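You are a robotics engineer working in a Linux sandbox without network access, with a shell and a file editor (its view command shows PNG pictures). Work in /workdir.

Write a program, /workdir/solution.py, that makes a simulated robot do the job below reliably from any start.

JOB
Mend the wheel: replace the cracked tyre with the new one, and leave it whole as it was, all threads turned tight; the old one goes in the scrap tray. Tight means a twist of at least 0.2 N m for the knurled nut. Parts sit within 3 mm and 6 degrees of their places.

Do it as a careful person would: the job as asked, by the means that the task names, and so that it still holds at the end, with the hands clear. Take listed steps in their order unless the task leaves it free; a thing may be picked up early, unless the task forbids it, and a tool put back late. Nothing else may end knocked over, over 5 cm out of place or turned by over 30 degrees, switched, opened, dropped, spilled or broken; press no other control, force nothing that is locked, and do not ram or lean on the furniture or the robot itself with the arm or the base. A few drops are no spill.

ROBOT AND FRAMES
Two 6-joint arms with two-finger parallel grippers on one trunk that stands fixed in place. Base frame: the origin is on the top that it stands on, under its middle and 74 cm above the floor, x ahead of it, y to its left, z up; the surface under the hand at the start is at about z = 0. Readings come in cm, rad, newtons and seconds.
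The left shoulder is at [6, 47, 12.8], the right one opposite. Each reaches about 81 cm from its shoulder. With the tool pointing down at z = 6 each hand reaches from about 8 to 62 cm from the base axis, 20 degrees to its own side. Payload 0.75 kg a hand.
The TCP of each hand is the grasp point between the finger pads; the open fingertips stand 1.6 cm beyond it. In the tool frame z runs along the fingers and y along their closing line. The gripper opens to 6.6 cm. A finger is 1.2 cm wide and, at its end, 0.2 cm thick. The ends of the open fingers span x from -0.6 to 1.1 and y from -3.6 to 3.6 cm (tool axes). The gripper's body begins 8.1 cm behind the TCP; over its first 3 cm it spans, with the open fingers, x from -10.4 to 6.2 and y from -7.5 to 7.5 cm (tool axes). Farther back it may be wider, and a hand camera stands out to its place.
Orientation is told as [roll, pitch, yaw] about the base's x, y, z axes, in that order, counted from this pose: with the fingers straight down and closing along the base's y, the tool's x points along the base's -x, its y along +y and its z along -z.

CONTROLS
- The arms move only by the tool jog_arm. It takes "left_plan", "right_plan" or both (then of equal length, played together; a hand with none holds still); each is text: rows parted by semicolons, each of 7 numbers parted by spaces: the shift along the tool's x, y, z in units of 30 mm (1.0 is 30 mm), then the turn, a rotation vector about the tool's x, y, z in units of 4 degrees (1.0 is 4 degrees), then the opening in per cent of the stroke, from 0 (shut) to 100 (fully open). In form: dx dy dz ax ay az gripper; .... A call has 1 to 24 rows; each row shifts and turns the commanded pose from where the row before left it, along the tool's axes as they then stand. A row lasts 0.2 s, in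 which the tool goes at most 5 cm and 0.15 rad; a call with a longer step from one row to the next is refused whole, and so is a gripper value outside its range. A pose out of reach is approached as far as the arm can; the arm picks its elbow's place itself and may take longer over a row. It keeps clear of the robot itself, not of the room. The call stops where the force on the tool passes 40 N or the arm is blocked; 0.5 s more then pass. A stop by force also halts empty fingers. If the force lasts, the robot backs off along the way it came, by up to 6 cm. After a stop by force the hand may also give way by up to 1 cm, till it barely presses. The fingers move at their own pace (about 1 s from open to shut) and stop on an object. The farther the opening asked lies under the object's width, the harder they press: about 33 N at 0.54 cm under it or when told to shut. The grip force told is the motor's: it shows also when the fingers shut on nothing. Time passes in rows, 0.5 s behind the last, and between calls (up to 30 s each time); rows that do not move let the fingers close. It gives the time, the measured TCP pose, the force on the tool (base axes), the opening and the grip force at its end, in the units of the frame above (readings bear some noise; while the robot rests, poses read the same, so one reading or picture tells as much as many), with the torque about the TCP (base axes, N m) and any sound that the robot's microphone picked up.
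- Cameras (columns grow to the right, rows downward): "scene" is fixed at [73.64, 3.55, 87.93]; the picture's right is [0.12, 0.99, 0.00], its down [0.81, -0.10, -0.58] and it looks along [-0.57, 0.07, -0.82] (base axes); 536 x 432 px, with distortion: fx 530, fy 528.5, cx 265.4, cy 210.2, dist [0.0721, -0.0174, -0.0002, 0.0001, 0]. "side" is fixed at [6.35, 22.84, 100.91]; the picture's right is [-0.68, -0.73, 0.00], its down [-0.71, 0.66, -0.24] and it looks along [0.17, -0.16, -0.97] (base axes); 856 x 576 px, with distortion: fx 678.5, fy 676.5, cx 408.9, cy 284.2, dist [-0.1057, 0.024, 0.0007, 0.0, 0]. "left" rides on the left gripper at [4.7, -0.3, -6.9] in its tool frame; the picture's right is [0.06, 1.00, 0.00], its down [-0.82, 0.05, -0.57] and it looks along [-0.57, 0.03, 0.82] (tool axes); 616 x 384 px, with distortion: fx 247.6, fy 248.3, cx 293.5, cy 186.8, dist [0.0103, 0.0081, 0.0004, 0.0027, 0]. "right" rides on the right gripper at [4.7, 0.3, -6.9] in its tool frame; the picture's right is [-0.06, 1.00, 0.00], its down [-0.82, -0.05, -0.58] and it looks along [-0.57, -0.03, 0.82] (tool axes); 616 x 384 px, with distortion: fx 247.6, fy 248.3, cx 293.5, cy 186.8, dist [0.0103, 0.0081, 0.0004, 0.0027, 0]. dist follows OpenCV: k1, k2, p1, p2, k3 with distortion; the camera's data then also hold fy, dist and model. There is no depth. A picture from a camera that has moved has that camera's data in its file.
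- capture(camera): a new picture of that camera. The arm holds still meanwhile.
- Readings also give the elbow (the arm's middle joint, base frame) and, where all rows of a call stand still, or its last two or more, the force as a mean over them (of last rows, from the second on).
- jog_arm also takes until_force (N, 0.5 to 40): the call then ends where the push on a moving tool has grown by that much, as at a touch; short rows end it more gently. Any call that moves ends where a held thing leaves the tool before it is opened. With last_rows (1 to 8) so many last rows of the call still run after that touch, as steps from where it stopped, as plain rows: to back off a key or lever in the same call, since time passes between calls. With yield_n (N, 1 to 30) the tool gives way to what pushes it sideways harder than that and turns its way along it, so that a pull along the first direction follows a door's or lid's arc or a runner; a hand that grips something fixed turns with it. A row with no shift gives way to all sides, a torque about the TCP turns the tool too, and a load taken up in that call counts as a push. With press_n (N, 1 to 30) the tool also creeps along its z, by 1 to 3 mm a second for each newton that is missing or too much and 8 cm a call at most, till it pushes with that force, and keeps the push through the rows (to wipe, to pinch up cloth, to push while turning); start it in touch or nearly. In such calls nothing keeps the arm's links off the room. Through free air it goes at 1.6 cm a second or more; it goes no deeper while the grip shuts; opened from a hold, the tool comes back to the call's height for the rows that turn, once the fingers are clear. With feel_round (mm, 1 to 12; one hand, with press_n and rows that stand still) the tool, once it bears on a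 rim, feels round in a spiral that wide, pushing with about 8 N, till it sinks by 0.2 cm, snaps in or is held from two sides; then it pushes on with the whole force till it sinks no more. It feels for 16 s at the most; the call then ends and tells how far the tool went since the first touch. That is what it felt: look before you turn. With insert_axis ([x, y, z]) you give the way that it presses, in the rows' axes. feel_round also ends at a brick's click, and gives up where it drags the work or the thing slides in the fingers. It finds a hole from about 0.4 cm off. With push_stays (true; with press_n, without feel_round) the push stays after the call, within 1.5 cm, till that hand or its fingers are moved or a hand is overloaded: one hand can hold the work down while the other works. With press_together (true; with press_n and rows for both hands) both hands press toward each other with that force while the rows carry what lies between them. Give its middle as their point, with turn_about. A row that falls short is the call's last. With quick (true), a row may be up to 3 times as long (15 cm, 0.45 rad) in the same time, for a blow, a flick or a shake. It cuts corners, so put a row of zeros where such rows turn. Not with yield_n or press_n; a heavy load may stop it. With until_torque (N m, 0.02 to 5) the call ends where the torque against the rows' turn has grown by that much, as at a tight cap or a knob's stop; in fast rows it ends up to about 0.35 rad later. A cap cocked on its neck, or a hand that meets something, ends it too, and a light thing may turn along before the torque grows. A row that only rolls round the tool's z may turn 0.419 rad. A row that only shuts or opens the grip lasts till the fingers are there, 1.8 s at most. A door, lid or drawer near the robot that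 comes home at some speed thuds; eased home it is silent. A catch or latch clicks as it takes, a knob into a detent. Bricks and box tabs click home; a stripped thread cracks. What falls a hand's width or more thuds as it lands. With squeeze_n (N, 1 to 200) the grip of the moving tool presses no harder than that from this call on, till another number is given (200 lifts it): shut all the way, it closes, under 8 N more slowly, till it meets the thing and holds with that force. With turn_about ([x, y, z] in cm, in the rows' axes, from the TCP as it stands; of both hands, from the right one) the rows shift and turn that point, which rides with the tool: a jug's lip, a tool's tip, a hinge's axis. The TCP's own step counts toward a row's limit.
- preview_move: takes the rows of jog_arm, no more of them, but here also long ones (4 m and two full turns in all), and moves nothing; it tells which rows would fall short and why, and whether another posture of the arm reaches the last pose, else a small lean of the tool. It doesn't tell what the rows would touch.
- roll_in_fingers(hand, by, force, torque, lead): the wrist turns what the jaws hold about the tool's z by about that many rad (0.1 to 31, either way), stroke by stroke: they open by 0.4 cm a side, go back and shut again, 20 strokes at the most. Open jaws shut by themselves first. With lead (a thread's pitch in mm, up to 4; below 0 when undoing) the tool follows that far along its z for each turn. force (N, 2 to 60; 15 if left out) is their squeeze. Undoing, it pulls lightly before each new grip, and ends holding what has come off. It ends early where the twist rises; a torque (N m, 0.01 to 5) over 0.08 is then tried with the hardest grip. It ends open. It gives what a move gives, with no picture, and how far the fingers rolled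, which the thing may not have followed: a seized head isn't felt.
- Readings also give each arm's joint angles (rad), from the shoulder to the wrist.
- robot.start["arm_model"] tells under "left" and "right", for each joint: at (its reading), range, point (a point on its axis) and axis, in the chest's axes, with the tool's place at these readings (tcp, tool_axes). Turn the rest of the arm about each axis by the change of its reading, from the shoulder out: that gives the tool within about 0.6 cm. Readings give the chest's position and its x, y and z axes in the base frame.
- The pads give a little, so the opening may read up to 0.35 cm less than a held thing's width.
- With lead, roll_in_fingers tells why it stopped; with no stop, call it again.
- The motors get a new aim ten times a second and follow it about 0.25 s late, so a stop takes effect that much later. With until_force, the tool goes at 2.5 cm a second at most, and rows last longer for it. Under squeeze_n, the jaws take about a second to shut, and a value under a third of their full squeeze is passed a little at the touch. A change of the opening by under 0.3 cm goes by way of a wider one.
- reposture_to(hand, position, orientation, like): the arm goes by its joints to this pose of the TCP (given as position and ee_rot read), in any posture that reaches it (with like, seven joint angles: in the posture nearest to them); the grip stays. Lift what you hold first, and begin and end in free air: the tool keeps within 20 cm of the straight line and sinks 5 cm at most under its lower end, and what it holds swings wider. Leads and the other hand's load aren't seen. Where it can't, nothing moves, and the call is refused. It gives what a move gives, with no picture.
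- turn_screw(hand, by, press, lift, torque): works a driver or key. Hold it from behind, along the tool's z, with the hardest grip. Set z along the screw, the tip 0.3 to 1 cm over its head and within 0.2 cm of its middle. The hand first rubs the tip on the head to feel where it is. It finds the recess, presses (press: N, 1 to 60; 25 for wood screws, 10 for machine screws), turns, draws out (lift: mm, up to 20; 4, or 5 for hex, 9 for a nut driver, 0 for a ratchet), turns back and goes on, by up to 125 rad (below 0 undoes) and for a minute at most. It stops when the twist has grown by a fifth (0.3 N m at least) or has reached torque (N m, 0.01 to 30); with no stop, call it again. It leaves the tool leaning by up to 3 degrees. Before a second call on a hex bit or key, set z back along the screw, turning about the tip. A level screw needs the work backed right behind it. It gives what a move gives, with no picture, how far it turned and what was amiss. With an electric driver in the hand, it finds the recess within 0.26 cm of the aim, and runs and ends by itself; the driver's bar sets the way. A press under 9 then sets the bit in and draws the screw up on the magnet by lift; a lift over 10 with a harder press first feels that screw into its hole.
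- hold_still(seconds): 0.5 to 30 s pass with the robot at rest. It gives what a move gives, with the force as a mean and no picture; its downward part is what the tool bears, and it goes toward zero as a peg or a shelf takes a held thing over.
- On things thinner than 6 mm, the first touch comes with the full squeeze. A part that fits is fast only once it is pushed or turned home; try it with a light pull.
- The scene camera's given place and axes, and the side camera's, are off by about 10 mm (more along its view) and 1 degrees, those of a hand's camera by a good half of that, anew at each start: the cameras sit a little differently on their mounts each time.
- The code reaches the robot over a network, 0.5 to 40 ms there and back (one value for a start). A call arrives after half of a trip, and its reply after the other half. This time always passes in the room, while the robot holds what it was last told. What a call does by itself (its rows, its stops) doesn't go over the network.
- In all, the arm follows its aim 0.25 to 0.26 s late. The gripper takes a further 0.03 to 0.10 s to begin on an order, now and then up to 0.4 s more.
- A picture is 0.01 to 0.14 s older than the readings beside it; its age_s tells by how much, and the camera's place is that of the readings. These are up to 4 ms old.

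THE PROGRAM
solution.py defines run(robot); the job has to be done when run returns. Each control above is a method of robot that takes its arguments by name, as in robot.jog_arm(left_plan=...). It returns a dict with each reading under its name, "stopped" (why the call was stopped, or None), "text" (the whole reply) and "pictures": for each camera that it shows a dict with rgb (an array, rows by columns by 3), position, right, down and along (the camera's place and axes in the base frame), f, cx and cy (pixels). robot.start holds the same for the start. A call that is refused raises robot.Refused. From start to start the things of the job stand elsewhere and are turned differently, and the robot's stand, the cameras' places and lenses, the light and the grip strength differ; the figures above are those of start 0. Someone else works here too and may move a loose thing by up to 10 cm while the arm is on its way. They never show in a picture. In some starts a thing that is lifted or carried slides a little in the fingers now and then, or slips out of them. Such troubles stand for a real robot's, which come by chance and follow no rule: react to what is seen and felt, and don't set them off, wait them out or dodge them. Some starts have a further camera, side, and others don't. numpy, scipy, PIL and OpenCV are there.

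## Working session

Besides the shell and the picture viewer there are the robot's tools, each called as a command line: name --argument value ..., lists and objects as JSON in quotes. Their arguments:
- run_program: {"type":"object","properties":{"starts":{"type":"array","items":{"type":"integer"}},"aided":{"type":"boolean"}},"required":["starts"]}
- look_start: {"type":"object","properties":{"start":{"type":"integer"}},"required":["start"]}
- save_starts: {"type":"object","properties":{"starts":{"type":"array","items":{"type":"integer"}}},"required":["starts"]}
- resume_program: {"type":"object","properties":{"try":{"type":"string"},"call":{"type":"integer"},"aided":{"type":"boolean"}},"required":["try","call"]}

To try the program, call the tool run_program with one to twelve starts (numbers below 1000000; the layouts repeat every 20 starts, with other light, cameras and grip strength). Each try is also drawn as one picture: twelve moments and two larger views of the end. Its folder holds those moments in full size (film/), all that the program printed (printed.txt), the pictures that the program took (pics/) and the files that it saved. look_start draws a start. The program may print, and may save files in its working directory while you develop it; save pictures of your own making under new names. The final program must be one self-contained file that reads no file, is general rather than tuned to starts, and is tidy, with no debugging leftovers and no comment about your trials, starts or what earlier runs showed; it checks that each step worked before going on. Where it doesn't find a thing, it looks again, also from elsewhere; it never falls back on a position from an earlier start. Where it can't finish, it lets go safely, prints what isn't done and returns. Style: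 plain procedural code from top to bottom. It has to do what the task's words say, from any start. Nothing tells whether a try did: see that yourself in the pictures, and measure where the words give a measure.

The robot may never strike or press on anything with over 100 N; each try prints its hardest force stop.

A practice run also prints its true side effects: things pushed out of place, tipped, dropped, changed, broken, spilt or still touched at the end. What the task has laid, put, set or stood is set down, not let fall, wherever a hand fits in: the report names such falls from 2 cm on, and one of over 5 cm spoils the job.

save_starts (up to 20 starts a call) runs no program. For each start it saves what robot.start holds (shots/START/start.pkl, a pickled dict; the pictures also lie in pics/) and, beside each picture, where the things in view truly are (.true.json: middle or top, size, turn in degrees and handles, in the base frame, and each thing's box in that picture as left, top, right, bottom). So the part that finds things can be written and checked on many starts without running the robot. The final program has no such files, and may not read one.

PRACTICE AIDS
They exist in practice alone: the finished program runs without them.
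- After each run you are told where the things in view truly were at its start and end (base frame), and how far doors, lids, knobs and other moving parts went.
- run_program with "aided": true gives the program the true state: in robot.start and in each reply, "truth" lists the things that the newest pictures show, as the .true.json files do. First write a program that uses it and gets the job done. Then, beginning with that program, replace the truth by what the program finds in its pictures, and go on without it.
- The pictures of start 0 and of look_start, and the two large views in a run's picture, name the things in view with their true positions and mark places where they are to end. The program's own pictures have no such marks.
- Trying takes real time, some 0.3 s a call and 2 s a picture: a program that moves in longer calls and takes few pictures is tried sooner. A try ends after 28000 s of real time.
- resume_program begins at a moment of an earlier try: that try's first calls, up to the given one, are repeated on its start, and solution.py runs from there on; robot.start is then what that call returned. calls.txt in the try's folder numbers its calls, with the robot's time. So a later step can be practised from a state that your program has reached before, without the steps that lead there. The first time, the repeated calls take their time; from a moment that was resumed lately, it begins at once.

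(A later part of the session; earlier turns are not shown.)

```bash
cd /workdir && cat src/k_handle.py
```

```text
# ---------------------------------------------------------------- taking and setting down

TURNS, LEANS = np.radians(np.arange(0, 360, 15)), np.radians([0, 20, 35, -20, -35, -45])


def close_on(job, part):
    """Shuts the fingers on the part. False, with the fingers open again, if it is not between them."""
    arm = part.arm
    held = inv(true_pose(arm)) @ part.pose
    set_fingers(job, arm, 0, squeeze_n=200)
    part.held = held
    if not see_held(job, part):
        let_go(job, part)
    return part.held is not None


def let_go(job, part, opening=None):
    part.pose, part.held = held_pose(part), None
    open_fingers(job, part.arm, opening or part.kind.opening)


def held_pose(part):
    return true_pose(part.arm) @ part.held


def height_of(part):
    return held_pose(part)[2, 3]


def keep_hold(job, part):
    if not see_held(job, part):
        raise Astray


def begin_anew(job, part):
    park(job, part)
    raise Astray


def keep_straight(job, part):
    if tilt_of(part.held) < np.pi - 0.25:
        say('   NOTE askew', part.name, 180 - np.degrees(tilt_of(part.held)))  #D
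        begin_anew(job, part)


def pinch_pose(p, yaw, lean, floor):
    """A leaning hand that pinches the point p with its fingertips, and keeps them above the floor."""
    T = hand_pose(p, yaw, lean) @ shift(-0.3, 0, -0.9)
    return shift(z=max(0, floor - apply(T, FINGER)[:, 2].min())) @ T


def upright_grips(part):
    """Poses of the hand that take the part from its upper side, each with how much speaks against it."""
    kind, options = part.kind, []
    lying = frame(aligning(UP, part.pose[:3, 2]), part.pose[:3, 3])
    for angle in TURNS if tilt_of(part.pose) < (1 if kind is NUT else 1.5) else []:
        yaw = bearing(part.pose[:3, 0]) + part.grip_yaw + angle
        for side in (1, -1) if kind.grip[1] else (1,):
            against = 2 * abs(wrapped(angle)) * (kind is PLATE) + 4 * (side != part.grip_side)
            options.append((lying @ grip_pose(part, np.zeros(3), yaw, side), against))
            pinch = turn(yaw * UP) @ (kind.pinch * [1, side, 1])
            options += [(lying @ pinch_pose(pinch, yaw, lean, kind.grip[2] - 1.6), 10 + 15 * abs(lean))
                        for lean in LEANS[1:] if kind is not NUT]
    return options


def nut_grips(nut):
    """More such poses for a nut, however it lies: by its knurl, or by its two ends where only that leaves room."""
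    axis, tilt, options = nut.pose[:3, 2], tilt_of(nut.pose), []
    floor, on_side = nut.pose[2, 3] - foot_height(NUT, tilt) + 0.3, np.sin(tilt) > 0.5
    for angle in TURNS[::6] if on_side else TURNS:
        by_ends = on_side and abs(np.sin(angle)) > 0.5
        pinch = apply(nut.pose, NUT_HEIGHT / 2 * UP if by_ends else NUT.pinch)
        for T in (pinch_pose(pinch, bearing(axis) + angle, lean, floor) for lean in LEANS):
            options.append((T, 3 + 25 * np.arccos(np.clip(-T[:3, 2] @ axis, -1, 1)) + 20 * by_ends))
    return options


def choose_grip(job, part, failed):
    """The best pose in which to take the part. If need be, it gives the part to the other arm."""
    grips = upright_grips(part) + (nut_grips(part) if part.kind is NUT else [])
    options = [(ease(job, arm, part, T), against + 30 * (arm is not part.arm), arm, T)
               for T, against in grips for arm in job.arms.values()]
    options = [(easy - against - 6 * sum(alike(T, other, 2, 0.3) for other in failed), arm, T)
               for easy, against, arm, T in options if easy > -120]
    if not options:
        raise Stuck(f"the {part.name} lies where no hand can take it")
    _, part.arm, T = max(options, key=lambda option: option[0])
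    say('   grip', part.arm.name, T[:3, 3], 'yaw %.0f lean %.0f' % (np.degrees(yaw_of(T)), 180 - np.degrees(tilt_of(T))), '%.1f' % _)  #D
    return T


def try_to_take(job, part, failed):
    """One go at taking a loose part, looking at it again at each stage."""
    planned, expected = choose_grip(job, part, failed), part.pose
    arm = use(job, part.arm)
    rise(job, arm, TRAVEL_HEIGHT)
    arm.opening = part.kind.opening
    travel(job, arm, hand_pose(place_of(planned) + max(TRAVEL_HEIGHT, planned[2, 3] + 8) * UP, yaw_of(planned)))
    if not see_loose(job, picture(job, arm), part, place_of(part.pose), 12):
        return search(job, part)
    hand = choose_grip(job, part, failed)
    if part.arm is not arm or norm(place_of(part.pose) - place_of(expected)) > 3:
        return False
    grip = inv(part.pose) @ hand
    failed.append(hand)
    travel(job, arm, hand @ shift(z=-4))
    if not see_near(picture(job, arm), part, part.pose) or not alike(part.pose @ grip, hand, 2, 0.4):
        return False
    settle(job, arm, part.pose @ grip @ shift(z=-3.5), 0.3, 3)
    move(job, arm, part.pose @ grip, 0.5, until_force=10)
    seen = see_near(picture(job, arm), part, part.pose)
    if not (seen or part.kind is NUT) or not alike(part.pose @ grip, true_pose(arm), 0.9, 0.2):
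        return False
    settle(job, arm, part.pose @ grip, 0.1, 4)
    return close_on(job, part)


def held_at(part, p, yaw, tilt=0.0):
    """The pose of the held part at p, upright or tilted, when the hand is turned to this yaw."""
    if abs(part.held[1, 2]) > 0.7:
        R = hand_pose(p, yaw)[:3, :3] @ part.held[:3, :3]
        return frame(R, p + foot_height(part.kind, tilt_of(R)) * UP)
    swing = np.arctan2(part.held[0, 2], -part.held[2, 2])
    tilt = -np.copysign(tilt, swing)
    R = hand_pose(p, yaw, swing + tilt)[:3, :3] @ part.held[:3, :3]
    axis = np.cos(tilt) * UP + np.sin(tilt) * heading(yaw)
    return frame(aligning(R[:, 2], axis) @ R, p + foot_height(part.kind, tilt) * UP)


def easiest(job, part, places):
    """The best pose for setting the held part down: upright if the hand can lean that far, and at the first place."""
    for tilt in np.radians([0, 14, 72, 90, 105, 180] if part.kind is NUT else [0, 14]):
        poses = [held_at(part, p, yaw, tilt) for p in places for yaw in TURNS]
        eases = np.array([ease(job, part.arm, part, pose @ inv(part.held)) for pose in poses])
        if np.any(eases >= 0):
            return poses[np.argmax(eases + 10 * (eases >= 0) * (np.arange(len(poses)) < len(TURNS)))]
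    return None


def carry(job, part, goal):
    """Brings the held part to this pose, the higher the lower a slant makes it hang."""
    hang = part.kind.radius * max(abs(np.sin(tilt_of(pose))) for pose in (part.held, held_pose(part)))
    for _ in range(3):
        arrived = travel(job, part.arm, goal @ inv(part.held), TRAVEL_HEIGHT + hang)
        keep_hold(job, part)
        if arrived:
            return
    raise Stuck(f"something is in the way of the {part.name}")


def bear_down(job, part, goal, press):
    """Lowers the held part by short steps till it presses that hard. Tells how far over the goal it rests."""
    arm = part.arm
    for z in np.arange(height_of(part) - 0.3, goal[2, 3] - 0.9, -0.3):
        move(job, arm, at_height(goal, z) @ inv(part.held), touching=True)
        say('    down', turn(-outward(arm, goal[:3, 3]) * UP) @ (held_pose(part)[:3, 3] - goal[:3, 3]))  #D
        if arm.force[2] > press:
            break
    over = height_of(part) - goal[2, 3]
    move(job, arm, shift(z=-0.1) @ true_pose(arm), touching=True)
    return over


def line_up(job, part, goal, edge):
    """Lowers the held part to just over an edge, in line with the goal. Gives the aim that this takes.

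    The joints' friction leads the hand aside on its way down, so it goes down anew, aiming off by as much.
    """
    arm, aim = part.arm, goal
    for _ in range(4):
        settle(job, arm, at_height(aim, edge + 1.0) @ inv(part.held), 0.1, 3)
        for z in edge + np.array([0.7, 0.4, 0.1]):
            if height_of(part) > edge + 0.3:
                move(job, arm, at_height(aim, z) @ inv(part.held), touching=True)
        miss = place_of(held_pose(part)) - place_of(goal)
        say('   LINE', part.name, turn(-outward(arm, goal[:3, 3]) * UP) @ miss, 'h %.2f' % (height_of(part) - edge))  #D
        if norm(miss) < 0.1:
            break
        aim = shift(*-0.4 * miss) @ aim
    return aim


def slip_on(job, part, find_goal, edge, press):
    """Lowers the held part past an edge into its place and lets go. If it keeps landing on the edge, it is set down."""
    arm = part.arm
    for attempt in range(9):
        goal = shift(*0.06 * np.sqrt(max(attempt - 1, 0)) * heading(2.4 * attempt)) @ find_goal()
        aim = line_up(job, part, goal, edge)
        above = true_pose(arm)[2, 3] + 1.2
        over = bear_down(job, part, aim, press)
        say('   OVER %.2f' % over, part.name, attempt)  #D
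        keep_hold(job, part)
        if over < 0.35 and seated(part, held_pose(part), goal):
            return let_go(job, part)
        rise(job, arm, above)
        keep_straight(job, part)
    begin_anew(job, part)


def park(job, part):
    """Sets the held part down on its spot on the table, or on another one if that does not serve."""
    arm, own = part.arm, part.spots[-1:]
    for _ in range(4):
        goal = easiest(job, part, own + [p for _, p in free_spots(job, arm, part)])
        if goal is None:
            break
        own, spot = [], place_of(goal)
        part.spots.append(spot)
        carry(job, part, shift(z=4) @ goal)
        goal = held_at(part, spot, yaw_of(true_pose(arm)), tilt_of(goal))
        move(job, arm, shift(z=1) @ goal @ inv(part.held))
        if bear_down(job, part, goal, 6) < 0.7:
            let_go(job, part)
            move(job, arm, true_pose(arm) @ shift(z=-4.5))
            if tilt_of(goal) < 0.3:
                part.pose = flat(place_of(part.pose), bearing(part.pose[:3, 0]))
            if not see_near(picture(job, arm), part, part.pose):
                search(job, part)
            return
    raise Stuck(f"there is no place for the {part.name}")
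```

```bash
cd /workdir && cat src/l_steps.py
```

```text
# ---------------------------------------------------------------- finding the way about

def make_part(name, kind, home):
    return SimpleNamespace(name=name, kind=kind, home=home, pose=home, fitted=True, held=None, arm=None,
                           spots=[], grip_yaw=0.0, grip_side=1)


def scene_picture(job):
    pic = job.robot.capture(camera="scene")["pictures"]["scene"]
    DEBUG(job, "picture", dict(arm=None, pic=pic))  #D
    return dict(pic, pose=camera_pose(pic))


def look_for(job, pics, name, find):
    """The place, and the picture, of the best thing that find(picture) gives. The hands look too if need be."""
    lookouts = [(arm, inward) for inward in (1.0, 0.5, 1.5, 0.0) for arm in job.arms.values()]
    while True:
        found = [(score, p, pic) for pic in pics for score, p in find(pic)[:1] if score > 0.45]
        if found:
            return max(found, key=lambda item: item[0])[1:]
        if not lookouts:
            raise Stuck(f"the {name} is nowhere to be seen")
        say('   NOTE look again', name)  #D
        arm, inward = lookouts.pop(0)
        rest(job, use(job, arm), inward)
        pic = picture(job, arm)
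        pics += [{"pose": camera_pose(pic), **pic}, scene_picture(job)]


def measure_mount(job, arm):
    """Measures the camera's place on the hand. Gives a picture with the fingers open."""
    for inward in (0.35, 0.9, 0.0):
        rest(job, arm, inward)
        pics = []
        for opening in (2.6, 4.5, 6.6):
            set_fingers(job, arm, opening)
            pics.append(picture(job, arm))
        mount, share = fit_mount(pics, inv(arm.read) @ camera_pose(pics[-1]))
        say('mount', dg(untwist(mount)), share)  #D
        if share > 0.7:
            arm.mount = mount
            hide_fingers(pics[-1], mount)
            return pics[-1]
    raise Stuck(f"the {arm.name} camera does not show its fingers")


def get_to_know(job, arm):
    """Measures where the hand and its camera truly are, by the wheel. Gives the pictures taken."""
    pic, taken_at = measure_mount(job, use(job, arm)), arm.q
    wheel, views = place_of(job.wheel), []
    for back, z, roll in ((7, 18, 0), (4, 16, 0), (7, 19, 0.5), (6, 18, -0.5), (9, 21, 0)):
        yaw = outward(arm, wheel) + roll
        travel(job, arm, hand_pose(wheel - back * heading(yaw) + z * UP, yaw))
        views += filter(None, [sight_wheel(job, arm, first=not views)])
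        if len(views) == 2:
            return views + [dict(pic, pose=true_pose(arm, taken_at) @ arm.mount)]
    raise Stuck(f"the {arm.name} hand does not see the wheel")


def survey(job):
    for arm in job.arms.values():
        rest(job, arm)
    first = job.robot.start["pictures"]["scene"]
    pics = [dict(first, pose=camera_pose(first)), scene_picture(job)]
    wheel, pic = look_for(job, pics, "wheel", lambda pic: find_plates(pic, PLATE_SEAT, [25, 0], 25))
    guess = turned_to_studs(pic, flat(wheel), NUT_SEAT + 2)
    pose = best_fit(pic, wheel_outline([0, 1, 2]), [guess], [0.5, 0.5, 0.01, 0.001, 0.001, 0.1], (4, 3, 2, 2)).pose
    job.wheel = flat(place_of(pose), bearing(pose[:3, 0]))
    job.nuts = [make_part("nut", NUT, job.wheel @ shift(*stud + NUT_SEAT * UP)) for stud in STUDS]
    job.plate = make_part("plate", PLATE, job.wheel @ shift(z=PLATE_SEAT))
    job.old_tyre = make_part("cracked tyre", OLD_TYRE, job.wheel @ shift(z=TYRE_SEAT))
    job.new_tyre = make_part("new tyre", NEW_TYRE, job.old_tyre.home)
    job.parts = job.nuts + [job.plate, job.old_tyre, job.new_tyre]
    views = [pic for arm in job.arms.values() for pic in get_to_know(job, arm)]
    tyre = look_for(job, pics, "new tyre", lambda pic: find_new_tyres(pic, 0, wheel, 45))[0]
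    tray = look_for(job, pics, "tray", lambda pic: find_trays(pic, wheel, 45))[0]
    job.new_tyre.pose, job.new_tyre.fitted, job.tray = flat(tyre), False, flat(tray, bearing(job.wheel[:3, 0]))
    job.new_tyre.arm, job.old_tyre.arm = (min(job.arms.values(), key=lambda arm: norm(p - foot_of(arm)))
                                          for p in (tyre, tray))
    map_table(job, pics + views)
    for part in [job.plate] + job.nuts:
        choose_spot(job, part)
        say('spot', part.name, part.arm.name, part.spots)  #D


# ---------------------------------------------------------------- the nuts

STROKE, TIGHT, TIGHT_ENOUGH = 2.75, 0.38, 0.28


def twist_felt(job, arm):
    return job.reply[arm.name + "_ft_torque"][2]


def regrip(job, nut, roll):
    """Takes the open fingers round the nut on its stud, to this roll of the wrist."""
    arm = nut.arm
    arm.opening = NUT.opening
    wind(job, arm, roll)
    settle(job, arm, grip_pose(nut, place_of(nut.home) + nut.pose[2, 3] * UP, yaw_of(true_pose(arm))), 0.15, 5)


def turn_nut(job, nut, roll, **options):
    """Shuts the fingers on the nut and turns it, to this roll of the wrist. Tells how many turns it went up."""
    arm = nut.arm
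    arm.opening = 0
    turns = wind(job, arm, roll, **options) / (2 * np.pi)
    if abs(arm.gap - NUT.width) > 0.4:
        raise Astray
    nut.pose = at_height(nut.pose, np.clip(nut.pose[2, 3] + turns * PITCH, NUT_SEAT, THREAD_TOP))
    return turns


def unscrew(job, nut, turns):
    for stroke in range(int(turns * 1.5) + 2):
        regrip(job, nut, -STROKE)
        turns -= turn_nut(job, nut, np.clip(2 * np.pi * turns - STROKE, 0, STROKE), squeeze_n=12 if stroke else 200)
        if turns < 0.03:
            return
    raise Stuck("a nut does not turn")


def take_nut_off(job, nut):
    arm = nut.arm
    travel(job, arm, grip_pose(nut, nut.home[:3, 3] + 3 * UP, outward(arm, nut.home[:3, 3])))
    sight_wheel(job, arm)
    for turns in (6.3, 2, 2, 3):
        unscrew(job, nut, turns)
        if close_on(job, nut):
            move(job, arm, shift(z=1.8) @ true_pose(arm), 0.4, until_force=12)
            keep_hold(job, nut)
            if height_of(nut) > STUD_TOP:
                return
            let_go(job, nut)
            nut.pose = at_height(nut.home, THREAD_TOP)
    raise Stuck("a nut does not come off")


def run_down(job, nut):
    """Turns the nut clockwise until it meets the plate. Tells the twist of free running, or None if it never does."""
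    arm, turns, running = nut.arm, 0, []
    for stroke in range(12):
        regrip(job, nut, STROKE)
        if stroke < 2:
            set_fingers(job, arm, 0, squeeze_n=15)
            move(job, arm, shift(z=-0.25) @ true_pose(arm), touching=True)
        turns -= turn_nut(job, nut, -STROKE, squeeze_n=15 if stroke < 2 else 200, until_torque=0.15)
        say('   turned %.2f' % turns, [t[1:] for t in true_things(job, 'nut') if t[1][2] > 5])  #D
        if job.reply["stopped"] and turns > 5:
            return np.median(running)
        running.append(twist_felt(job, arm))
    return None


def tighten(job, nut, running):
    """Turns the nut on in small steps, to well over the twist asked for. Tells the most that it bore."""
    arm, felt = nut.arm, []
    regrip(job, nut, 1.5)
    set_fingers(job, arm, 0, squeeze_n=200)
    while len(felt) < 40 and sum(twist > 0.2 for twist in felt) < 12 and max(felt, default=0) < TIGHT:
        turn_nut(job, nut, wrist_roll(arm) - (0.06 if felt and felt[-1] > 0.1 else 0.1))
        first = twist_felt(job, arm)
        if first - running > 0.25:
            call(job, "hold_still", seconds=0.5)
        felt.append((first + twist_felt(job, arm)) / 2 - running)
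    say('   TIGHT', np.array(felt), running, [t[1:] for t in true_things(job, 'nut') if t[1][2] > 5])  #D
    return max(felt)


def screw_nut_on(job, nut):
    arm, place = nut.arm, place_of(nut.home)
    yaw = outward(arm, place)
    keep_straight(job, nut)
    carry(job, nut, held_at(nut, place + (STUD_TOP + 2.8) * UP, yaw))
    checkpoint(job, 'nut_over%d' % sum(n.fitted for n in job.nuts))  #D
    slip_on(job, nut, lambda: held_at(nut, see_stud(job, nut, yaw) + THREAD_TOP * UP, yaw), STUD_TOP, 6.5)
    nut.pose = at_height(nut.home, THREAD_TOP)
    running = run_down(job, nut)
    if running is None or not any(tighten(job, nut, running) > TIGHT_ENOUGH for _ in range(3)):
        say('   NOTE not tight')  #D
        raise Astray
    open_fingers(job, arm, NUT.opening)
    check_place(job, nut, nut.home)


# ---------------------------------------------------------------- the plate

def lift_plate_off(job, plate):
    arm, centre, turned = plate.arm, plate.home[:3, 3], bearing(job.wheel[:3, 0])
    plate.grip_yaw = min(np.radians([60, 180, 300]), key=lambda a: abs(wrapped(a + turned - outward(arm, centre))))
    hand = grip_pose(plate, centre, turned + plate.grip_yaw)
    for _ in range(3):
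        travel(job, arm, shift(z=3) @ hand)
        sight_wheel(job, arm)
        move(job, arm, hand, 0.5, until_force=10)
        settle(job, arm, hand, 0.08, 5)
        plate.pose = plate.home
        if close_on(job, plate):
            move(job, arm, shift(z=3) @ true_pose(arm), 0.3, until_force=20)
            keep_hold(job, plate)
            if height_of(plate) > STUD_TOP:
                return
            bear_down(job, plate, plate.home, 10)
            let_go(job, plate)
    raise Stuck("the plate does not come off")


def put_plate_on(job, plate):
    keep_straight(job, plate)
    goal = next(pose for pose in (plate.home @ spin(angle) for angle in np.radians([0, 120, 240]))
                if abs(roll_of(plate.arm, pose @ inv(plate.held))) < 2.6)
    carry(job, plate, at_height(goal, STUD_TOP + 1.5))
    checkpoint(job, 'plate_over')  #D
    slip_on(job, plate, lambda: goal, STUD_TOP, 8)
    check_place(job, plate, goal)


# ---------------------------------------------------------------- the tyres

def hub_grips(job, tyre):
    """Yaws and sides, best first, at which the tyre's arm holds it on the hub with a finger between two spokes."""
    def comfort(grip):
        T = grip_pose(tyre, tyre.home[:3, 3], *grip)
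        mast = norm((apply(T, BODY) - mast_of(job))[:, :2], axis=1).min() - MAST_RADIUS
        return min(reach_to_spare(tyre.arm, at_height(T, TRAVEL_HEIGHT)), 4) + min(mast, 4) - abs(roll_of(tyre.arm, T))
    gaps = bearing(job.wheel[:3, 0]) + np.radians([60, 180, 300])
    return sorted(((gap - side * np.pi / 2, side) for gap in gaps for side in (1, -1)), key=comfort, reverse=True)


def draw_off(job, tyre):
    """Lifts the held tyre off the hub, giving way to the side whenever it begins to bind."""
    arm = tyre.arm
    goal, sag = true_pose(arm), 0.15 * heading(outward(arm, tyre.home[:3, 3]))
    sideways = np.cross(UP, place_of(tyre.home) - place_of(goal)) / tyre.kind.grip[1]
    for _ in range(12):
        move(job, arm, shift(*sag) @ at_height(goal, true_pose(arm)[2, 3] + 1.0), 0.3, until_force=15)
        sag = np.zeros(3)
        if abs(twist_felt(job, arm)) > 0.1:
            say('   NOTE binds', twist_felt(job, arm))  #D
            goal = shift(*0.08 * np.sign(twist_felt(job, arm)) * sideways) @ goal
            move(job, arm, at_height(goal, true_pose(arm)[2, 3] - 0.1))
        elif height_of(tyre) > PLATE_SEAT + 0.2:
            break
    keep_hold(job, tyre)
    return height_of(tyre) > PLATE_SEAT - 0.2


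def pull_tyre_off(job, tyre):
    arm = tyre.arm
    for ahead in (0, 0.1, -0.1, 0.2, 0, 0.1):
        hand = grip_pose(tyre, tyre.home[:3, 3], *hub_grips(job, tyre)[0]) @ shift(x=-ahead)
        travel(job, arm, shift(z=4) @ hand)
        settle(job, arm, shift(z=3.5) @ hand, 0.2, 3)
        move(job, arm, hand, 0.5, until_force=10)
        settle(job, arm, hand, 0.08, 6)
        tyre.pose = tyre.home
        if close_on(job, tyre):
            if draw_off(job, tyre):
                return
            say('   NOTE jam')  #D
            move(job, arm, hand, 0.3, until_force=15)
            let_go(job, tyre)
    raise Stuck(f"the {tyre.name} does not come off")


def put_in_tray(job, tyre):
    arm = tyre.arm
    keep_straight(job, tyre)
    for _ in range(4):
        place = place_of(job.tray)
        goal = easiest(job, tyre, [place + TRAY_FLOOR * UP])
        if goal is None:
            raise Stuck("the tray is out of reach")
        carry(job, tyre, shift(z=TRAY_HEIGHT + 1) @ goal)
        see_tray(job, arm)
        if norm(place_of(job.tray) - place) < 1:
            goal = held_at(tyre, place_of(job.tray) + TRAY_FLOOR * UP, yaw_of(true_pose(arm)))
            settle(job, arm, shift(z=TRAY_HEIGHT + 0.5) @ goal @ inv(tyre.held), 0.3, 3)
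            over = bear_down(job, tyre, goal, 7)
            keep_hold(job, tyre)
            if over < 0.8 and seated(tyre, held_pose(tyre), goal, 1):
                let_go(job, tyre, 3.4)
                return check_place(job, tyre, goal, 1, 2)
            break
    say('   NOTE tray missed')  #D
    park(job, tyre)
    find_tray(job)
    raise Astray


def put_tyre_on(job, tyre):
    keep_straight(job, tyre)
    yaw = next(yaw for yaw, side in hub_grips(job, tyre) if side * tyre.held[1, 3] < 0)
    carry(job, tyre, held_at(tyre, place_of(job.wheel) + (STUD_TOP + 1) * UP, yaw))
    slip_on(job, tyre, lambda: held_at(tyre, tyre.home[:3, 3], yaw), PLATE_SEAT, 12)
    check_place(job, tyre, tyre.home)


# ---------------------------------------------------------------- the job

def take(job, part):
    """Takes the part from its place on the wheel, or from wherever else it lies."""
    failed = []
    for _ in range(12):
        if part.fitted:
            rise(job, use(job, part.arm), TRAVEL_HEIGHT)
            part.arm.opening = part.kind.opening
            take_off = take_nut_off if part.kind is NUT else lift_plate_off if part.kind is PLATE else pull_tyre_off
            take_off(job, part)
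            part.fitted = False
            return
        if try_to_take(job, part, failed):
            return
    raise Stuck(f"the {part.name} could not be picked up")


def bring(job, part, put):
    """Takes the part and puts it in its next place, and begins anew whenever it goes astray."""
    for _ in range(8):
        try:
            take(job, part)
            return put(job, part)
        except Astray:
            say('   ASTRAY', part.name, true_things(job))  #D
            if part.held is not None:
                let_go(job, part)
            open_fingers(job, part.arm, part.kind.opening)
            checkpoint(job, 'drop%d' % _N[0])  #D
            search(job, part)
    raise Stuck(f"the {part.name} keeps going astray")


def mount_part(job, part, put):
    bring(job, part, put)
    part.pose, part.fitted = part.home, True


def take_nuts_off(job):
    for nut in sorted(job.nuts, key=lambda nut: nut.arm is job.plate.arm):
        if nut.fitted:  #D
         bring(job, nut, park)
        checkpoint(job, 'off%d' % sum(not n.fitted for n in job.nuts))  #D


def take_plate_off(job):
    bring(job, job.plate, park)


def scrap_old_tyre(job):
    find_tray(job)
    bring(job, job.old_tyre, put_in_tray)


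def fit_new_tyre(job):
    job.new_tyre.grip_side = hub_grips(job, job.new_tyre)[0][1]
    mount_part(job, job.new_tyre, put_tyre_on)


def fit_plate(job):
    mount_part(job, job.plate, put_plate_on)


def fit_nuts(job):
    for nut in sorted(job.nuts, key=lambda nut: nut.arm is not job.plate.arm):
        if not nut.fitted:  #D
         mount_part(job, nut, screw_nut_on)


def stand_down(job):
    """Sets down what is still held, opens the fingers and takes the hand away."""
    for part in job.parts:
        with suppress(Stuck, Astray, job.robot.Refused):
            if part.held is not None:
                park(job, part)
        with suppress(Stuck, Astray, job.robot.Refused):
            if part.held is not None:
                bear_down(job, part, at_height(held_pose(part), 0), 7)
        part.held = None
    if job.working is not None:
        with suppress(Stuck, job.robot.Refused):
            open_fingers(job, job.working, max(job.working.opening, job.working.gap + 1.6))
            rest(job, job.working)


STEPS = [("find the parts", survey), ("take the nuts off", take_nuts_off), ("take the plate off", take_plate_off),
         ("scrap the cracked tyre", scrap_old_tyre), ("fit the new tyre", fit_new_tyre),
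         ("fit the plate", fit_plate), ("fit and tighten the nuts", fit_nuts)]


def run(robot):
    job = load_state(robot, RESUME[0]) if RESUME else None  #D
    if not RESUME:  #D
     arms = {name: make_arm(robot.start, name) for name in ("left", "right")}
     job = SimpleNamespace(robot=robot, arms=arms, working=None, parts=[])
    for done, (name, step) in enumerate(STEPS):
        if RESUME and done < RESUME[1]: continue  #D
        try:
            say('=====', name)  #D
            step(job)
            checkpoint(job, 'step%d' % (done + 1))  #D
        except (Stuck, robot.Refused) as trouble:
            say('STUCK', trouble, true_things(job))  #D
            stand_down(job)
            print(f"Stopped: {trouble}. Not done: {', '.join(name for name, _ in STEPS[done:])}.")
            return
        except Exception:  #D
            import traceback; say(traceback.format_exc()); return  #D
    stand_down(job)
    print("The wheel is mended.")
```

```bash
cd /workdir && cat src/j_look.py src/i_room.py src/h_travel.py
```

```text
# ---------------------------------------------------------------- looking with the hands

def sight_wheel(job, arm, first=False):
    """Corrects the arm's model by where the plate and its nuts appear. Gives the picture, or None."""
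    pic = picture(job, arm)
    for nut in job.nuts:
        if nut.held is not None:
            body = np.vstack([circle(z * UP, r, 16)[0] for z, r in ((0, COLLAR_RADIUS), (1.6, 1.35), (2.7, 1.35))])
            hide(pic, apply(inv(arm.mount) @ nut.held, body))
    outline = wheel_outline([k for k, nut in enumerate(job.nuts) if nut.fitted])
    if first:
        guesses = [flat(p, bearing(job.wheel[:3, 0]) + angle) @ shift(z=z)
                   for _, p in find_plates(pic, PLATE_SEAT, place_of(job.wheel), 10)[:1]
                   for angle in (0, 0.08, -0.08) for z in (0, 0.7, -0.7)]
        fit = best_fit(pic, outline, guesses or [job.wheel], [1.5, 1.5, 1.5, 0.08, 0.08, 0.08], (12, 8, 5, 3, 2, 2))
    else:
        fit = best_fit(pic, outline, [job.wheel], [0.4, 0.4, 0.4, 0.02, 0.02, 0.02], (10, 6, 3, 2, 2))
    T = job.wheel @ inv(fit.pose) @ true_pose(arm)
    say('   wheel', fit.hits, '%.2f' % fit.share, dg(difference(T, true_pose(arm))))  #D
    if fit.share < 0.55 or fit.hits < 40:
        return None
    learn(arm, T, [0.05, 0.05, 0.05, 0.003, 0.003, 0.003])
    pic["pose"] = true_pose(arm) @ arm.mount
    return pic


def see_stud(job, nut, yaw):
    """Where the stud stands that the held nut is to go on. The nut is held aside so as not to hide it."""
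    arm, place = nut.arm, place_of(nut.home)
    guesses = [shift(x, y) @ nut.home for x in (0, 0.15, -0.15) for y in (0, 0.15, -0.15)]
    for aside in (0.7, 1.3):
        move(job, arm, held_at(nut, place + aside * heading(yaw) + (STUD_TOP + 2.6) * UP, yaw) @ inv(nut.held))
        pic = sight_wheel(job, arm)
        if pic is not None:
            fit = best_fit(pic, stud_outline, guesses, [0.2, 0.2, 0.001, 0.001, 0.001, 0.001], (4, 3, 2, 2))
            say('   stud', fit.hits, '%.2f' % fit.share, place_of(fit.pose) - place)  #D
            if fit.share > 0.55 and fit.hits > 15 and norm(place_of(fit.pose) - place) < 0.35:
                return place_of(fit.pose)
    return place


def middle_of(part, pose):
    return apply(pose, part.kind.skin).mean(0)


def fit_part(pic, part, guesses, spread, reaches=(10, 6, 3, 2, 2)):
    """The best fit of the part's outline; it counts for nothing if little of it shows, or in the wrong colour."""
    fit = best_fit(pic, part.kind.outline, guesses, spread, reaches)
    if part.kind is PLATE:
        guesses = [fit.pose, turned_to_studs(pic, fit.pose, PLATE_THICKNESS)]
        fit = best_fit(pic, plate_outline, guesses, spread, reaches[-4:])
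    coloured, shown = colour_at(pic, part.kind.colour, apply(fit.pose, part.kind.skin))
    if fit.hits < 28 or coloured.sum() < 0.6 * shown.sum():
        fit.share = 0
    fit.worth *= coloured.sum() / (shown.sum() + 1) * (fit.share > 0)
    return fit


def see_near(pic, part, guess):
    """Takes the part's pose from the picture if it lies about at the guess."""
    tilting = 0.025 if part.kind is NUT or tilt_of(guess) < 0.06 else 0.07
    fit = fit_part(pic, part, [guess], [0.3, 0.3, 0.3, tilting, tilting, 0.1])
    say('   see', part.name, fit.hits, '%.2f' % fit.share, fit.pose[:3, 3], 'tilt %.1f' % np.degrees(tilt_of(fit.pose)))  #D
    if fit.share > 0.55:
        part.pose = fit.pose
    return fit.share > 0.55


def fit_nut(pic, nut, p):
    """Fits a nut that shows over the point p of a level surface: on its foot, its head or its side."""
    eye, guesses = pic["pose"][:3, 3], []
    ray = p + KNURL_MIDDLE * UP - eye
    sides = [(tilt, yaw) for tilt in (1.26, np.pi / 2) for yaw in np.arange(10) * np.pi / 5]
    for tilt, yaw in [(0, 0), (np.pi, 0)] + sides:
        pose = flat(p + foot_height(NUT, tilt) * UP, yaw) @ frame(turn([0, tilt, 0]))
        middle = apply(pose, 1.9 * UP)
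        guesses.append(shift(*eye + ray * (middle - eye)[2] / ray[2] - middle) @ pose)
    return fit_part(pic, nut, guesses, [0.4, 0.4, 0.2, 0.025, 0.025, 0.3], (8, 5, 3, 2, 2))


def fit_disc(pic, part, p):
    """Fits the plate or a tyre that shows about at p: flat on the table, or else at any height and tilt."""
    level = flat(p, bearing(part.pose[:3, 0]))
    fit = fit_part(pic, part, [level], [0.3, 0.3, 0.3, 0.025, 0.025, 0.1])
    if p[2] == 0 and fit.share > 0.75:
        return fit
    tilts = np.vstack([np.zeros(3), circle(np.zeros(3), 0.4, 6)[0], circle(np.zeros(3), 0.95, 8)[0]])
    return best_of(fit_part(pic, part, [frame(turn(tilt) @ level[:3, :3], p)], [2, 2, 2, 0.3, 0.3, 0.3],
                            (25, 15, 10, 6, 3, 2, 2)) for tilt in tilts)


def candidates(job, pic, part, centre, within):
    """Fits of the part: where it was last known to be, on the studs, and wherever the picture has its like."""
    for pose in [part.pose] + [at_height(nut.home, THREAD_TOP) for nut in job.nuts if part.kind is NUT]:
        if norm(place_of(pose) - centre) < within:
            yield fit_part(pic, part, [pose], [0.5, 0.5, 0.5, 0.03, 0.03, 0.1])
    for level in (0, NUT_SEAT) if part.kind is NUT else (0, 3, 6, 9):
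        for _, p in part.kind.find(pic, level, centre, within)[:6 if part.kind is NUT else 2]:
            if part.kind is not NUT and on_map(job.headroom, p) > 0:
                yield fit_disc(pic, part, p + level * UP)
            elif on_map(job.headroom, p) > 0 and (level == 0 or norm(p - place_of(job.wheel)) < 7):
                yield fit_nut(pic, part, p + level * UP)


def see_loose(job, pic, part, centre, within):
    """Looks for the part, however it lies on the table or on the wheel, within this distance of a place."""
    twins = [middle_of(other, other.pose) for other in job.parts if other is not part and other.kind is part.kind]
    fits = []
    for fit in candidates(job, pic, part, centre, within):
        say('     cand', fit.hits, '%.2f' % fit.share, fit.pose[:3, 3], 'tilt %.1f' % np.degrees(tilt_of(fit.pose)))  #D
        plain = fit.share > 0.65 and fit.hits > (50 if part.kind is NUT else 80)
        if plain and all(norm(middle_of(part, fit.pose) - twin) > 2 for twin in twins):
            fits.append(fit)
            if fit.share > 0.82:
                break
    if fits:
        part.pose = best_of(fits).pose
        best = best_of(fits); say('   found', part.name, best.hits, '%.2f' % best.share, best.pose[:3, 3], 'tilt %.1f' % np.degrees(tilt_of(best.pose)))  #D
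    return bool(fits)


def see_held(job, part):
    """Measures how the part lies in the fingers. False if it is not there."""
    arm = part.arm
    if abs(arm.gap - part.kind.width) > 0.5:
        say('   gap', arm.gap, true_things(job))  #D
        return False
    pic = picture(job, arm)
    pic["pose"] = arm.mount
    slides = [shift(z=0.6) @ frame(turn([0, angle, 0])) @ shift(z=z - 0.6)
              for z in (0, 0.4, 0.8, -0.4) for angle in (0, 0.15, -0.15, 0.35, -0.35)]
    for guesses in ([part.held], [slide @ part.held for slide in slides]):
        fit = best_fit(pic, part.kind.outline, guesses, [0.4, 0.4, 0.4, 0.12, 0.12, 0.1], (10, 6, 3, 2, 2))
        say('   held', part.name, fit.hits, '%.2f' % fit.share, dg(difference(fit.pose, part.held)), 'tilt %.1f' % (180 - np.degrees(tilt_of(fit.pose))))  #D
        if fit.share > 0.6:
            break
    if fit.share > 0.45 and fit.hits > 20:
        part.held = fit.pose
    return True


def see_tray(job, arm):
    """Takes the tray's pose from a picture if that shows enough of its edges."""
    pic = picture(job, arm)
    grey = cv2.erode(colours(pic)["grey"].astype("u1"), np.ones((5, 5)))
    pic["hidden"] |= cv2.dilate(grey, np.ones((11, 11)))
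    places = [place_of(job.tray)] + [p for _, p in find_trays(pic, place_of(job.tray), 14)[:1]]
    guesses = [flat(p, bearing(job.tray[:3, 0]) + angle) for p in places for angle in (0, 0.3, -0.3)]
    fit = best_fit(pic, tray_outline, guesses, [2, 2, 0.2, 0.01, 0.01, 0.3], (30, 20, 10, 5, 3, 2))
    say('   tray', fit.hits, '%.2f' % fit.share, dg(untwist(fit.pose)), np.sqrt(np.diag(inv(fit.info[:2, :2] + 1e-6 * np.eye(2)))))  #D
    if fit.share < 0.5 or np.linalg.eigvalsh(fit.info[:2, :2])[0] < 100:
        return False
    job.tray = flat(place_of(fit.pose), bearing(fit.pose[:3, 0]))
    return True


def viewpoints(job, arm, place):
    """Poses of the hand from which its camera looks at a place on the table and all round it."""
    poses = []
    for back, roll in ((3, 0), (3, 1.3), (3, -1.3), (12, 0), (-6, 0), (10, 1.3), (10, -1.3), (3, 2.5), (3, -2.5)):
        yaw = outward(arm, place) + roll
        T = hand_pose(place - back * heading(yaw) + 20 * UP, yaw)
        if reach_to_spare(arm, T) > -3 and norm(place_of(T) - foot_of(arm)) > SHORTEST_REACH \
                and abs(roll_of(arm, T)) < 2.8 and norm(place_of(T) - mast_of(job)) > MAST_CLEARANCE \
                and on_map(job.headroom, T[:3, 3]) > 3:
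            poses.append(T)
    return poses


def sweep(job, first, place):
    """Takes the hands to one viewpoint after another: round this place, then all over the table."""
    stops = [(first, place, 9), (next(arm for arm in job.arms.values() if arm is not first), place, 3)]
    others = [(arm, foot_of(arm) + out * heading(angle * arm.side), 2) for arm in job.arms.values()
              for out in (28, 48) for angle in (0.2, -0.3, -0.8, -1.3, -1.7)]
    for arm, place, count in stops + sorted(others, key=lambda stop: norm(stop[1] - place) + 30 * (stop[0] is not first)):
        for T in viewpoints(job, arm, place)[:count]:
            rise(job, use(job, arm), TRAVEL_HEIGHT)
            arm.opening = 6.6
            travel(job, arm, T)
            yield arm, place


def search(job, part):
    """Finds a part that is not where it was thought to be."""
    say('   SEARCH', part.name, true_things(job))  #D
    for arm, place in sweep(job, part.arm, place_of(part.pose)):
        if see_loose(job, picture(job, arm), part, place, 30):
            part.fitted = seated(part, part.pose, part.home, 1.1)
            return
    raise Stuck(f"the {part.name} is nowhere to be seen")


def seated(part, pose, goal, high=0.55, aside=0.8):
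    miss = pose[:3, 3] - goal[:3, 3]
    return bool(norm(miss[:2]) < aside and abs(miss[2]) < high and tilt_of(pose) * part.kind.radius < 0.55)


def check_place(job, part, goal, high=0.55, aside=0.8):
    """Takes the open hand up and makes sure that the part lies where it was put."""
    rise(job, part.arm, 15)
    if not see_near(picture(job, part.arm), part, part.pose):
        search(job, part)
    if not seated(part, part.pose, goal, high, aside):
        say('   NOTE not in place', part.name, part.pose[:3, 3], goal[:3, 3])  #D
        raise Astray


def find_tray(job):
    if not any(see_tray(job, arm) for arm, _ in sweep(job, job.old_tyre.arm, place_of(job.tray))):
        raise Stuck("the tray is not to be seen")


# ---------------------------------------------------------------- room on the table

MAP_CENTRE, MAP_HALF = np.array([20.0, 0.0, 0.0]), 70
CELLS = grid(MAP_CENTRE, MAP_HALF, 1.0)
# Points on the gripper's body and camera, and on one open finger counted from its pad, in the tool's axes.
BODY = np.array([[x, y, z] for x, half, z in ((-10.4, 3, -8.1), (-6.5, 3, -8.1), (-3, 7.5, -8.1), (3, 7.5, -8.1),
                                              (5.7, 1.2, -6.3)) for y in np.linspace(-half, half, 5)])
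FINGER = np.array([[x, 0.2 + 0.44 * h, 1.6 - h] for h in (0, 1.5, 3, 5, 7) for x in (-0.2 - 0.3 * h, 0.9 + 0.2 * h)])
# The bulk of what stands fixed, like that of the parts.
STAND = np.vstack([[0, 0, 1, 9], [0, 0, TYRE_SEAT, 7], columns([[8, 0, 5], [10, 0, 5]], 1.3),
                   columns([stud * share + PLATE_SEAT * UP for stud in STUDS for share in (0.3, 0.6, 1, 1.3)], 0.8),
                   columns(STUDS + STUD_TOP * UP, STUD_RADIUS)])
TRAY_RIM = columns(np.vstack([e.points for e in tray_outline(np.zeros(3), None)])[::3], 0.7)
MAST, ARM_FOOT = np.array([[0, 0, 10, MAST_RADIUS], [0, 0, 100, 2.5]]), np.array([[0, 0, 20, 8]])


def map_table(job, pics):
    """For each cell, how far it is to anything but bare table, and to anything that may be tall."""
    table = np.any([colour_at(pic, "table", CELLS)[0] > 0.5 for pic in pics], 0)
    table = cv2.medianBlur(table.astype("u1"), 3)
    low = table.copy()
    for pose, radius in ((job.wheel, 17), (job.tray, 17), (job.new_tyre.pose, 12)):
        low |= norm(CELLS - place_of(pose), axis=-1) < radius
    span = max(abs(foot_of(arm)[1]) for arm in job.arms.values()) + 4
    low |= (CELLS[..., 0] > -5) & (CELLS[..., 0] < job.wheel[0, 3]) & (np.abs(CELLS[..., 1]) < span)
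    low &= norm(CELLS - mast_of(job), axis=-1) > MAST_RADIUS
    job.free, job.headroom = (cv2.distanceTransform(mask, cv2.DIST_L2, 5) - 0.5 for mask in (table, low))


def on_map(distances, points):
    cells = np.atleast_2d(points)[..., 1::-1] - MAP_CENTRE[1::-1] + MAP_HALF
    return sample(distances, cells).reshape(np.shape(points)[:-1])


def on_table(part):
    return part.held is None and bool(part.pose[2, 3] < 2)


def room_for_hand(job, part, T):
    """The least room between the open hand, at this pose or on its way there, and what stands round the part."""
    things = [(job.wheel, STAND), (job.tray, TRAY_RIM), (flat(mast_of(job)), MAST)]
    things += [(flat(foot_of(arm)), ARM_FOOT) for arm in job.arms.values()]
    things += [(other.pose, other.kind.body) for other in job.parts if other is not part]
    tops = np.vstack([apply(pose, body[:, :3]) + body[:, 3:] * np.sin(tilt_of(pose)) * UP for pose, body in things])
    radii = np.concatenate([body[:, 3] for _, body in things])
    finger = FINGER + [0, part.kind.opening / 2, 0]
    fingers = apply(T, np.vstack([finger, finger * [1, -1, 1]]))
    body = apply(T, np.vstack([BODY - back * UP for back in (0, 2.3, 4.6)]))
    gaps = [np.maximum(norm(points[:, None, :2] - tops[:, :2], axis=-1) - radii, points[:, 2:] - tops[:, 2]).min()
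            for points in (fingers, body)]
    return min(gaps[0], gaps[1] - 1.0, body[:, 2].min() - 1.5) if fingers[:, 2].min() > 0.1 else -np.inf


def grip_pose(part, centre, yaw, side=1):
    return hand_pose(centre + turn(yaw * UP) @ (part.kind.grip * [1, side, 1]), yaw)


def ease(job, arm, part, T):
    """How easily the hand works at this pose. Below zero it is short of room, by a hundred for each centimetre."""
    poses = T, at_height(T, TRAVEL_HEIGHT)
    reach, bend = (min(spare(arm, pose) for pose in poses) for spare in (reach_to_spare, bend_to_spare))
    roll = abs(roll_of(arm, T)) + 0.7 * (np.pi - tilt_of(T))
    tips, wrist = on_map(job.headroom, apply(T, [[0, 0, 0], -WRIST * UP]))
    if min(reach + 2, bend, 2.8 - roll, wrist - min(tips - 1, WRIST_ROOM)) < 0:
        return -np.inf
    room = room_for_hand(job, part, T)
    if room < -0.2:
        return 100 * room
    return 7 + min(reach, 5) + 3 * min(room, 2) + 2 * min(on_map(job.headroom, apply(T, BODY)).min(), 3) - roll


def free_spots(job, arm, part):
    """Scores and places, best first, for laying a part down: on bare table, and with room and reach all round."""
    wheel, radius = place_of(job.wheel), part.kind.radius
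    out, off = norm(CELLS - foot_of(arm), axis=-1), norm(CELLS - wheel, axis=-1)
    gap = np.minimum(job.free, np.abs(apply(inv(job.tray), CELLS)).max(-1) - TRAY_HALF)
    for other in job.parts:
        for p in other.spots + [place_of(other.pose)] * on_table(other):
            gap = np.minimum(gap, norm(CELLS - p, axis=-1) - other.kind.radius)
    way = np.min([on_map(job.headroom, CELLS + (wheel - CELLS) * share) for share in np.linspace(0, 0.7, 12)], 0)
    spare = np.min([out - SHORTEST_REACH, 56 - out, job.headroom - 7, off - 10, 3 * (way - max(radius, 4))], 0)
    score = np.minimum(spare, 11) + 0.8 * np.minimum(gap - radius, 6) - 0.07 * off
    return peaks(np.where((gap - radius > 2) & (spare > 1), score, -np.inf), CELLS, -np.inf, 7, 12)


def choose_spot(job, part):
    """Gives the part the arm that is to take it off the wheel, and a place where that arm can lay it down."""
    options = []
    for arm in job.arms.values():
        spare = reach_to_spare(arm, hand_pose(place_of(part.home) + TRAVEL_HEIGHT * UP, 0))
        options += [(score + min(spare, 5), arm, p) for score, p in free_spots(job, arm, part) if spare > -2]
    if not options:
        raise Stuck(f"there is no place for the {part.name}")
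    _, part.arm, spot = max(options, key=lambda option: option[0])
    part.spots.append(spot)


# ---------------------------------------------------------------- getting from place to place

WRIST, WRIST_ROOM, LONGEST_REACH, SHORTEST_REACH = 20.0, 6.0, 60.3, 20.0
TRAVEL_HEIGHT, MAST_RADIUS, MAST_CLEARANCE = 16.0, 4.5, 15.0


def foot_of(arm):
    return (arm.shoulder + arm.errors[6:9]) * [1, 1, 0]


def mast_of(job):
    return np.mean([arm.errors[6:9] * [1, 1, 0] for arm in job.arms.values()], 0)


def outward(arm, p):
    return bearing(np.asarray(p) - foot_of(arm))


def roll_of(arm, T):
    return wrapped(yaw_of(T) - outward(arm, T[:3, 3]))


def wrist_place(arm, T):
    return apply(T, -WRIST * UP) - foot_of(arm) - arm.shoulder[2] * UP


def reach_to_spare(arm, T):
    """By how much the wrist stays within reach, and so far out that the elbow does not swing backward."""
    wrist = wrist_place(arm, T)
    return min(LONGEST_REACH - norm(wrist), norm(wrist[:2]) - SHORTEST_REACH)


def within_reach(arm, T):
    """The pose, leaned outward if the wrist would otherwise be too far from the shoulder."""
    axis = np.cross(heading(outward(arm, T[:3, 3])), UP)
    for lean in np.arange(0, 0.6, 0.01):
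        leaned = frame(turn(lean * axis) @ T[:3, :3], T[:3, 3])
        if norm(wrist_place(arm, leaned)) < LONGEST_REACH:
            return leaned
    return T


def bend_to_spare(arm, T):
    """Above zero while the wrist is bent down from the forearm, and not as far as its stop."""
    wrist = wrist_place(arm, T)
    pitch = np.arccos(min(norm(wrist) / LONGEST_REACH, 1)) - np.arcsin(wrist[2] / norm(wrist))
    along, _, across = (turn(bearing(wrist) * UP) @ turn([0, pitch, 0])).T @ T[:3, 2]
    return min(along + 0.5, -across - 0.2)


def rise(job, arm, z, **options):
    goal = at_height(true_pose(arm), z)
    for _ in range(3):
        if true_pose(arm)[2, 3] > z - 0.5 or move(job, arm, goal, **options)["stopped"]:
            break
    return true_pose(arm)[2, 3] > z - 1.0


def way_across(job, arm, A, B):
    """Poses from A to B that go round the arm's own foot and the mast, and keep the wrist from winding up."""
    a, b = A[:3, 3], B[:3, 3]
    corners = [(0.0, a), (1.0, b)]
    for centre, radius in ((foot_of(arm), SHORTEST_REACH + 4), (mast_of(job), MAST_CLEARANCE)):
        share = (centre - a)[:2] @ (b - a)[:2] / (norm((b - a)[:2]) ** 2 + 1e-6)
        nearest = a + share * (b - a)
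        away = (nearest - centre) * [1, 1, 0]
        if 0.1 < share < 0.9 and norm(away) < radius - 1:
            corners.append((share, nearest + away * (radius / norm(away) - 1)))
    corners.sort(key=lambda corner: corner[0])
    shares, points = [corner[0] for corner in corners], np.array([corner[1] for corner in corners])
    rolls = roll_of(arm, A), roll_of(arm, B)
    steps = np.linspace(0, 1, 2 + int(abs(rolls[1] - rolls[0]) / 1.5))
    way = []
    for share in np.union1d(shares, steps)[1:-1]:
        p = np.array([np.interp(share, shares, points[:, k]) for k in range(3)])
        way.append(hand_pose(p, outward(arm, p) + np.interp(share, [0, 1], rolls)))
    return way + [B]


def travel(job, arm, T, height=TRAVEL_HEIGHT):
    """Up, across and down to T. False if something stopped the hand."""
    if not rise(job, arm, height):
        return False
    way = way_across(job, arm, true_pose(arm), at_height(T, max(height, T[2, 3])))
    return not any(move(job, arm, pose, 3.5)["stopped"] for pose in way + [T] * int(T[2, 3] < height - 0.1))


def rest(job, arm, inward=0.35):
    yaw = -inward * arm.side
    return travel(job, arm, hand_pose(foot_of(arm) + 28 * heading(yaw) + 24 * UP, yaw))


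def use(job, arm):
    """Sends the other arm out of the way."""
    if job.working not in (None, arm):
        rest(job, job.working)
    job.working = arm
    return arm
```

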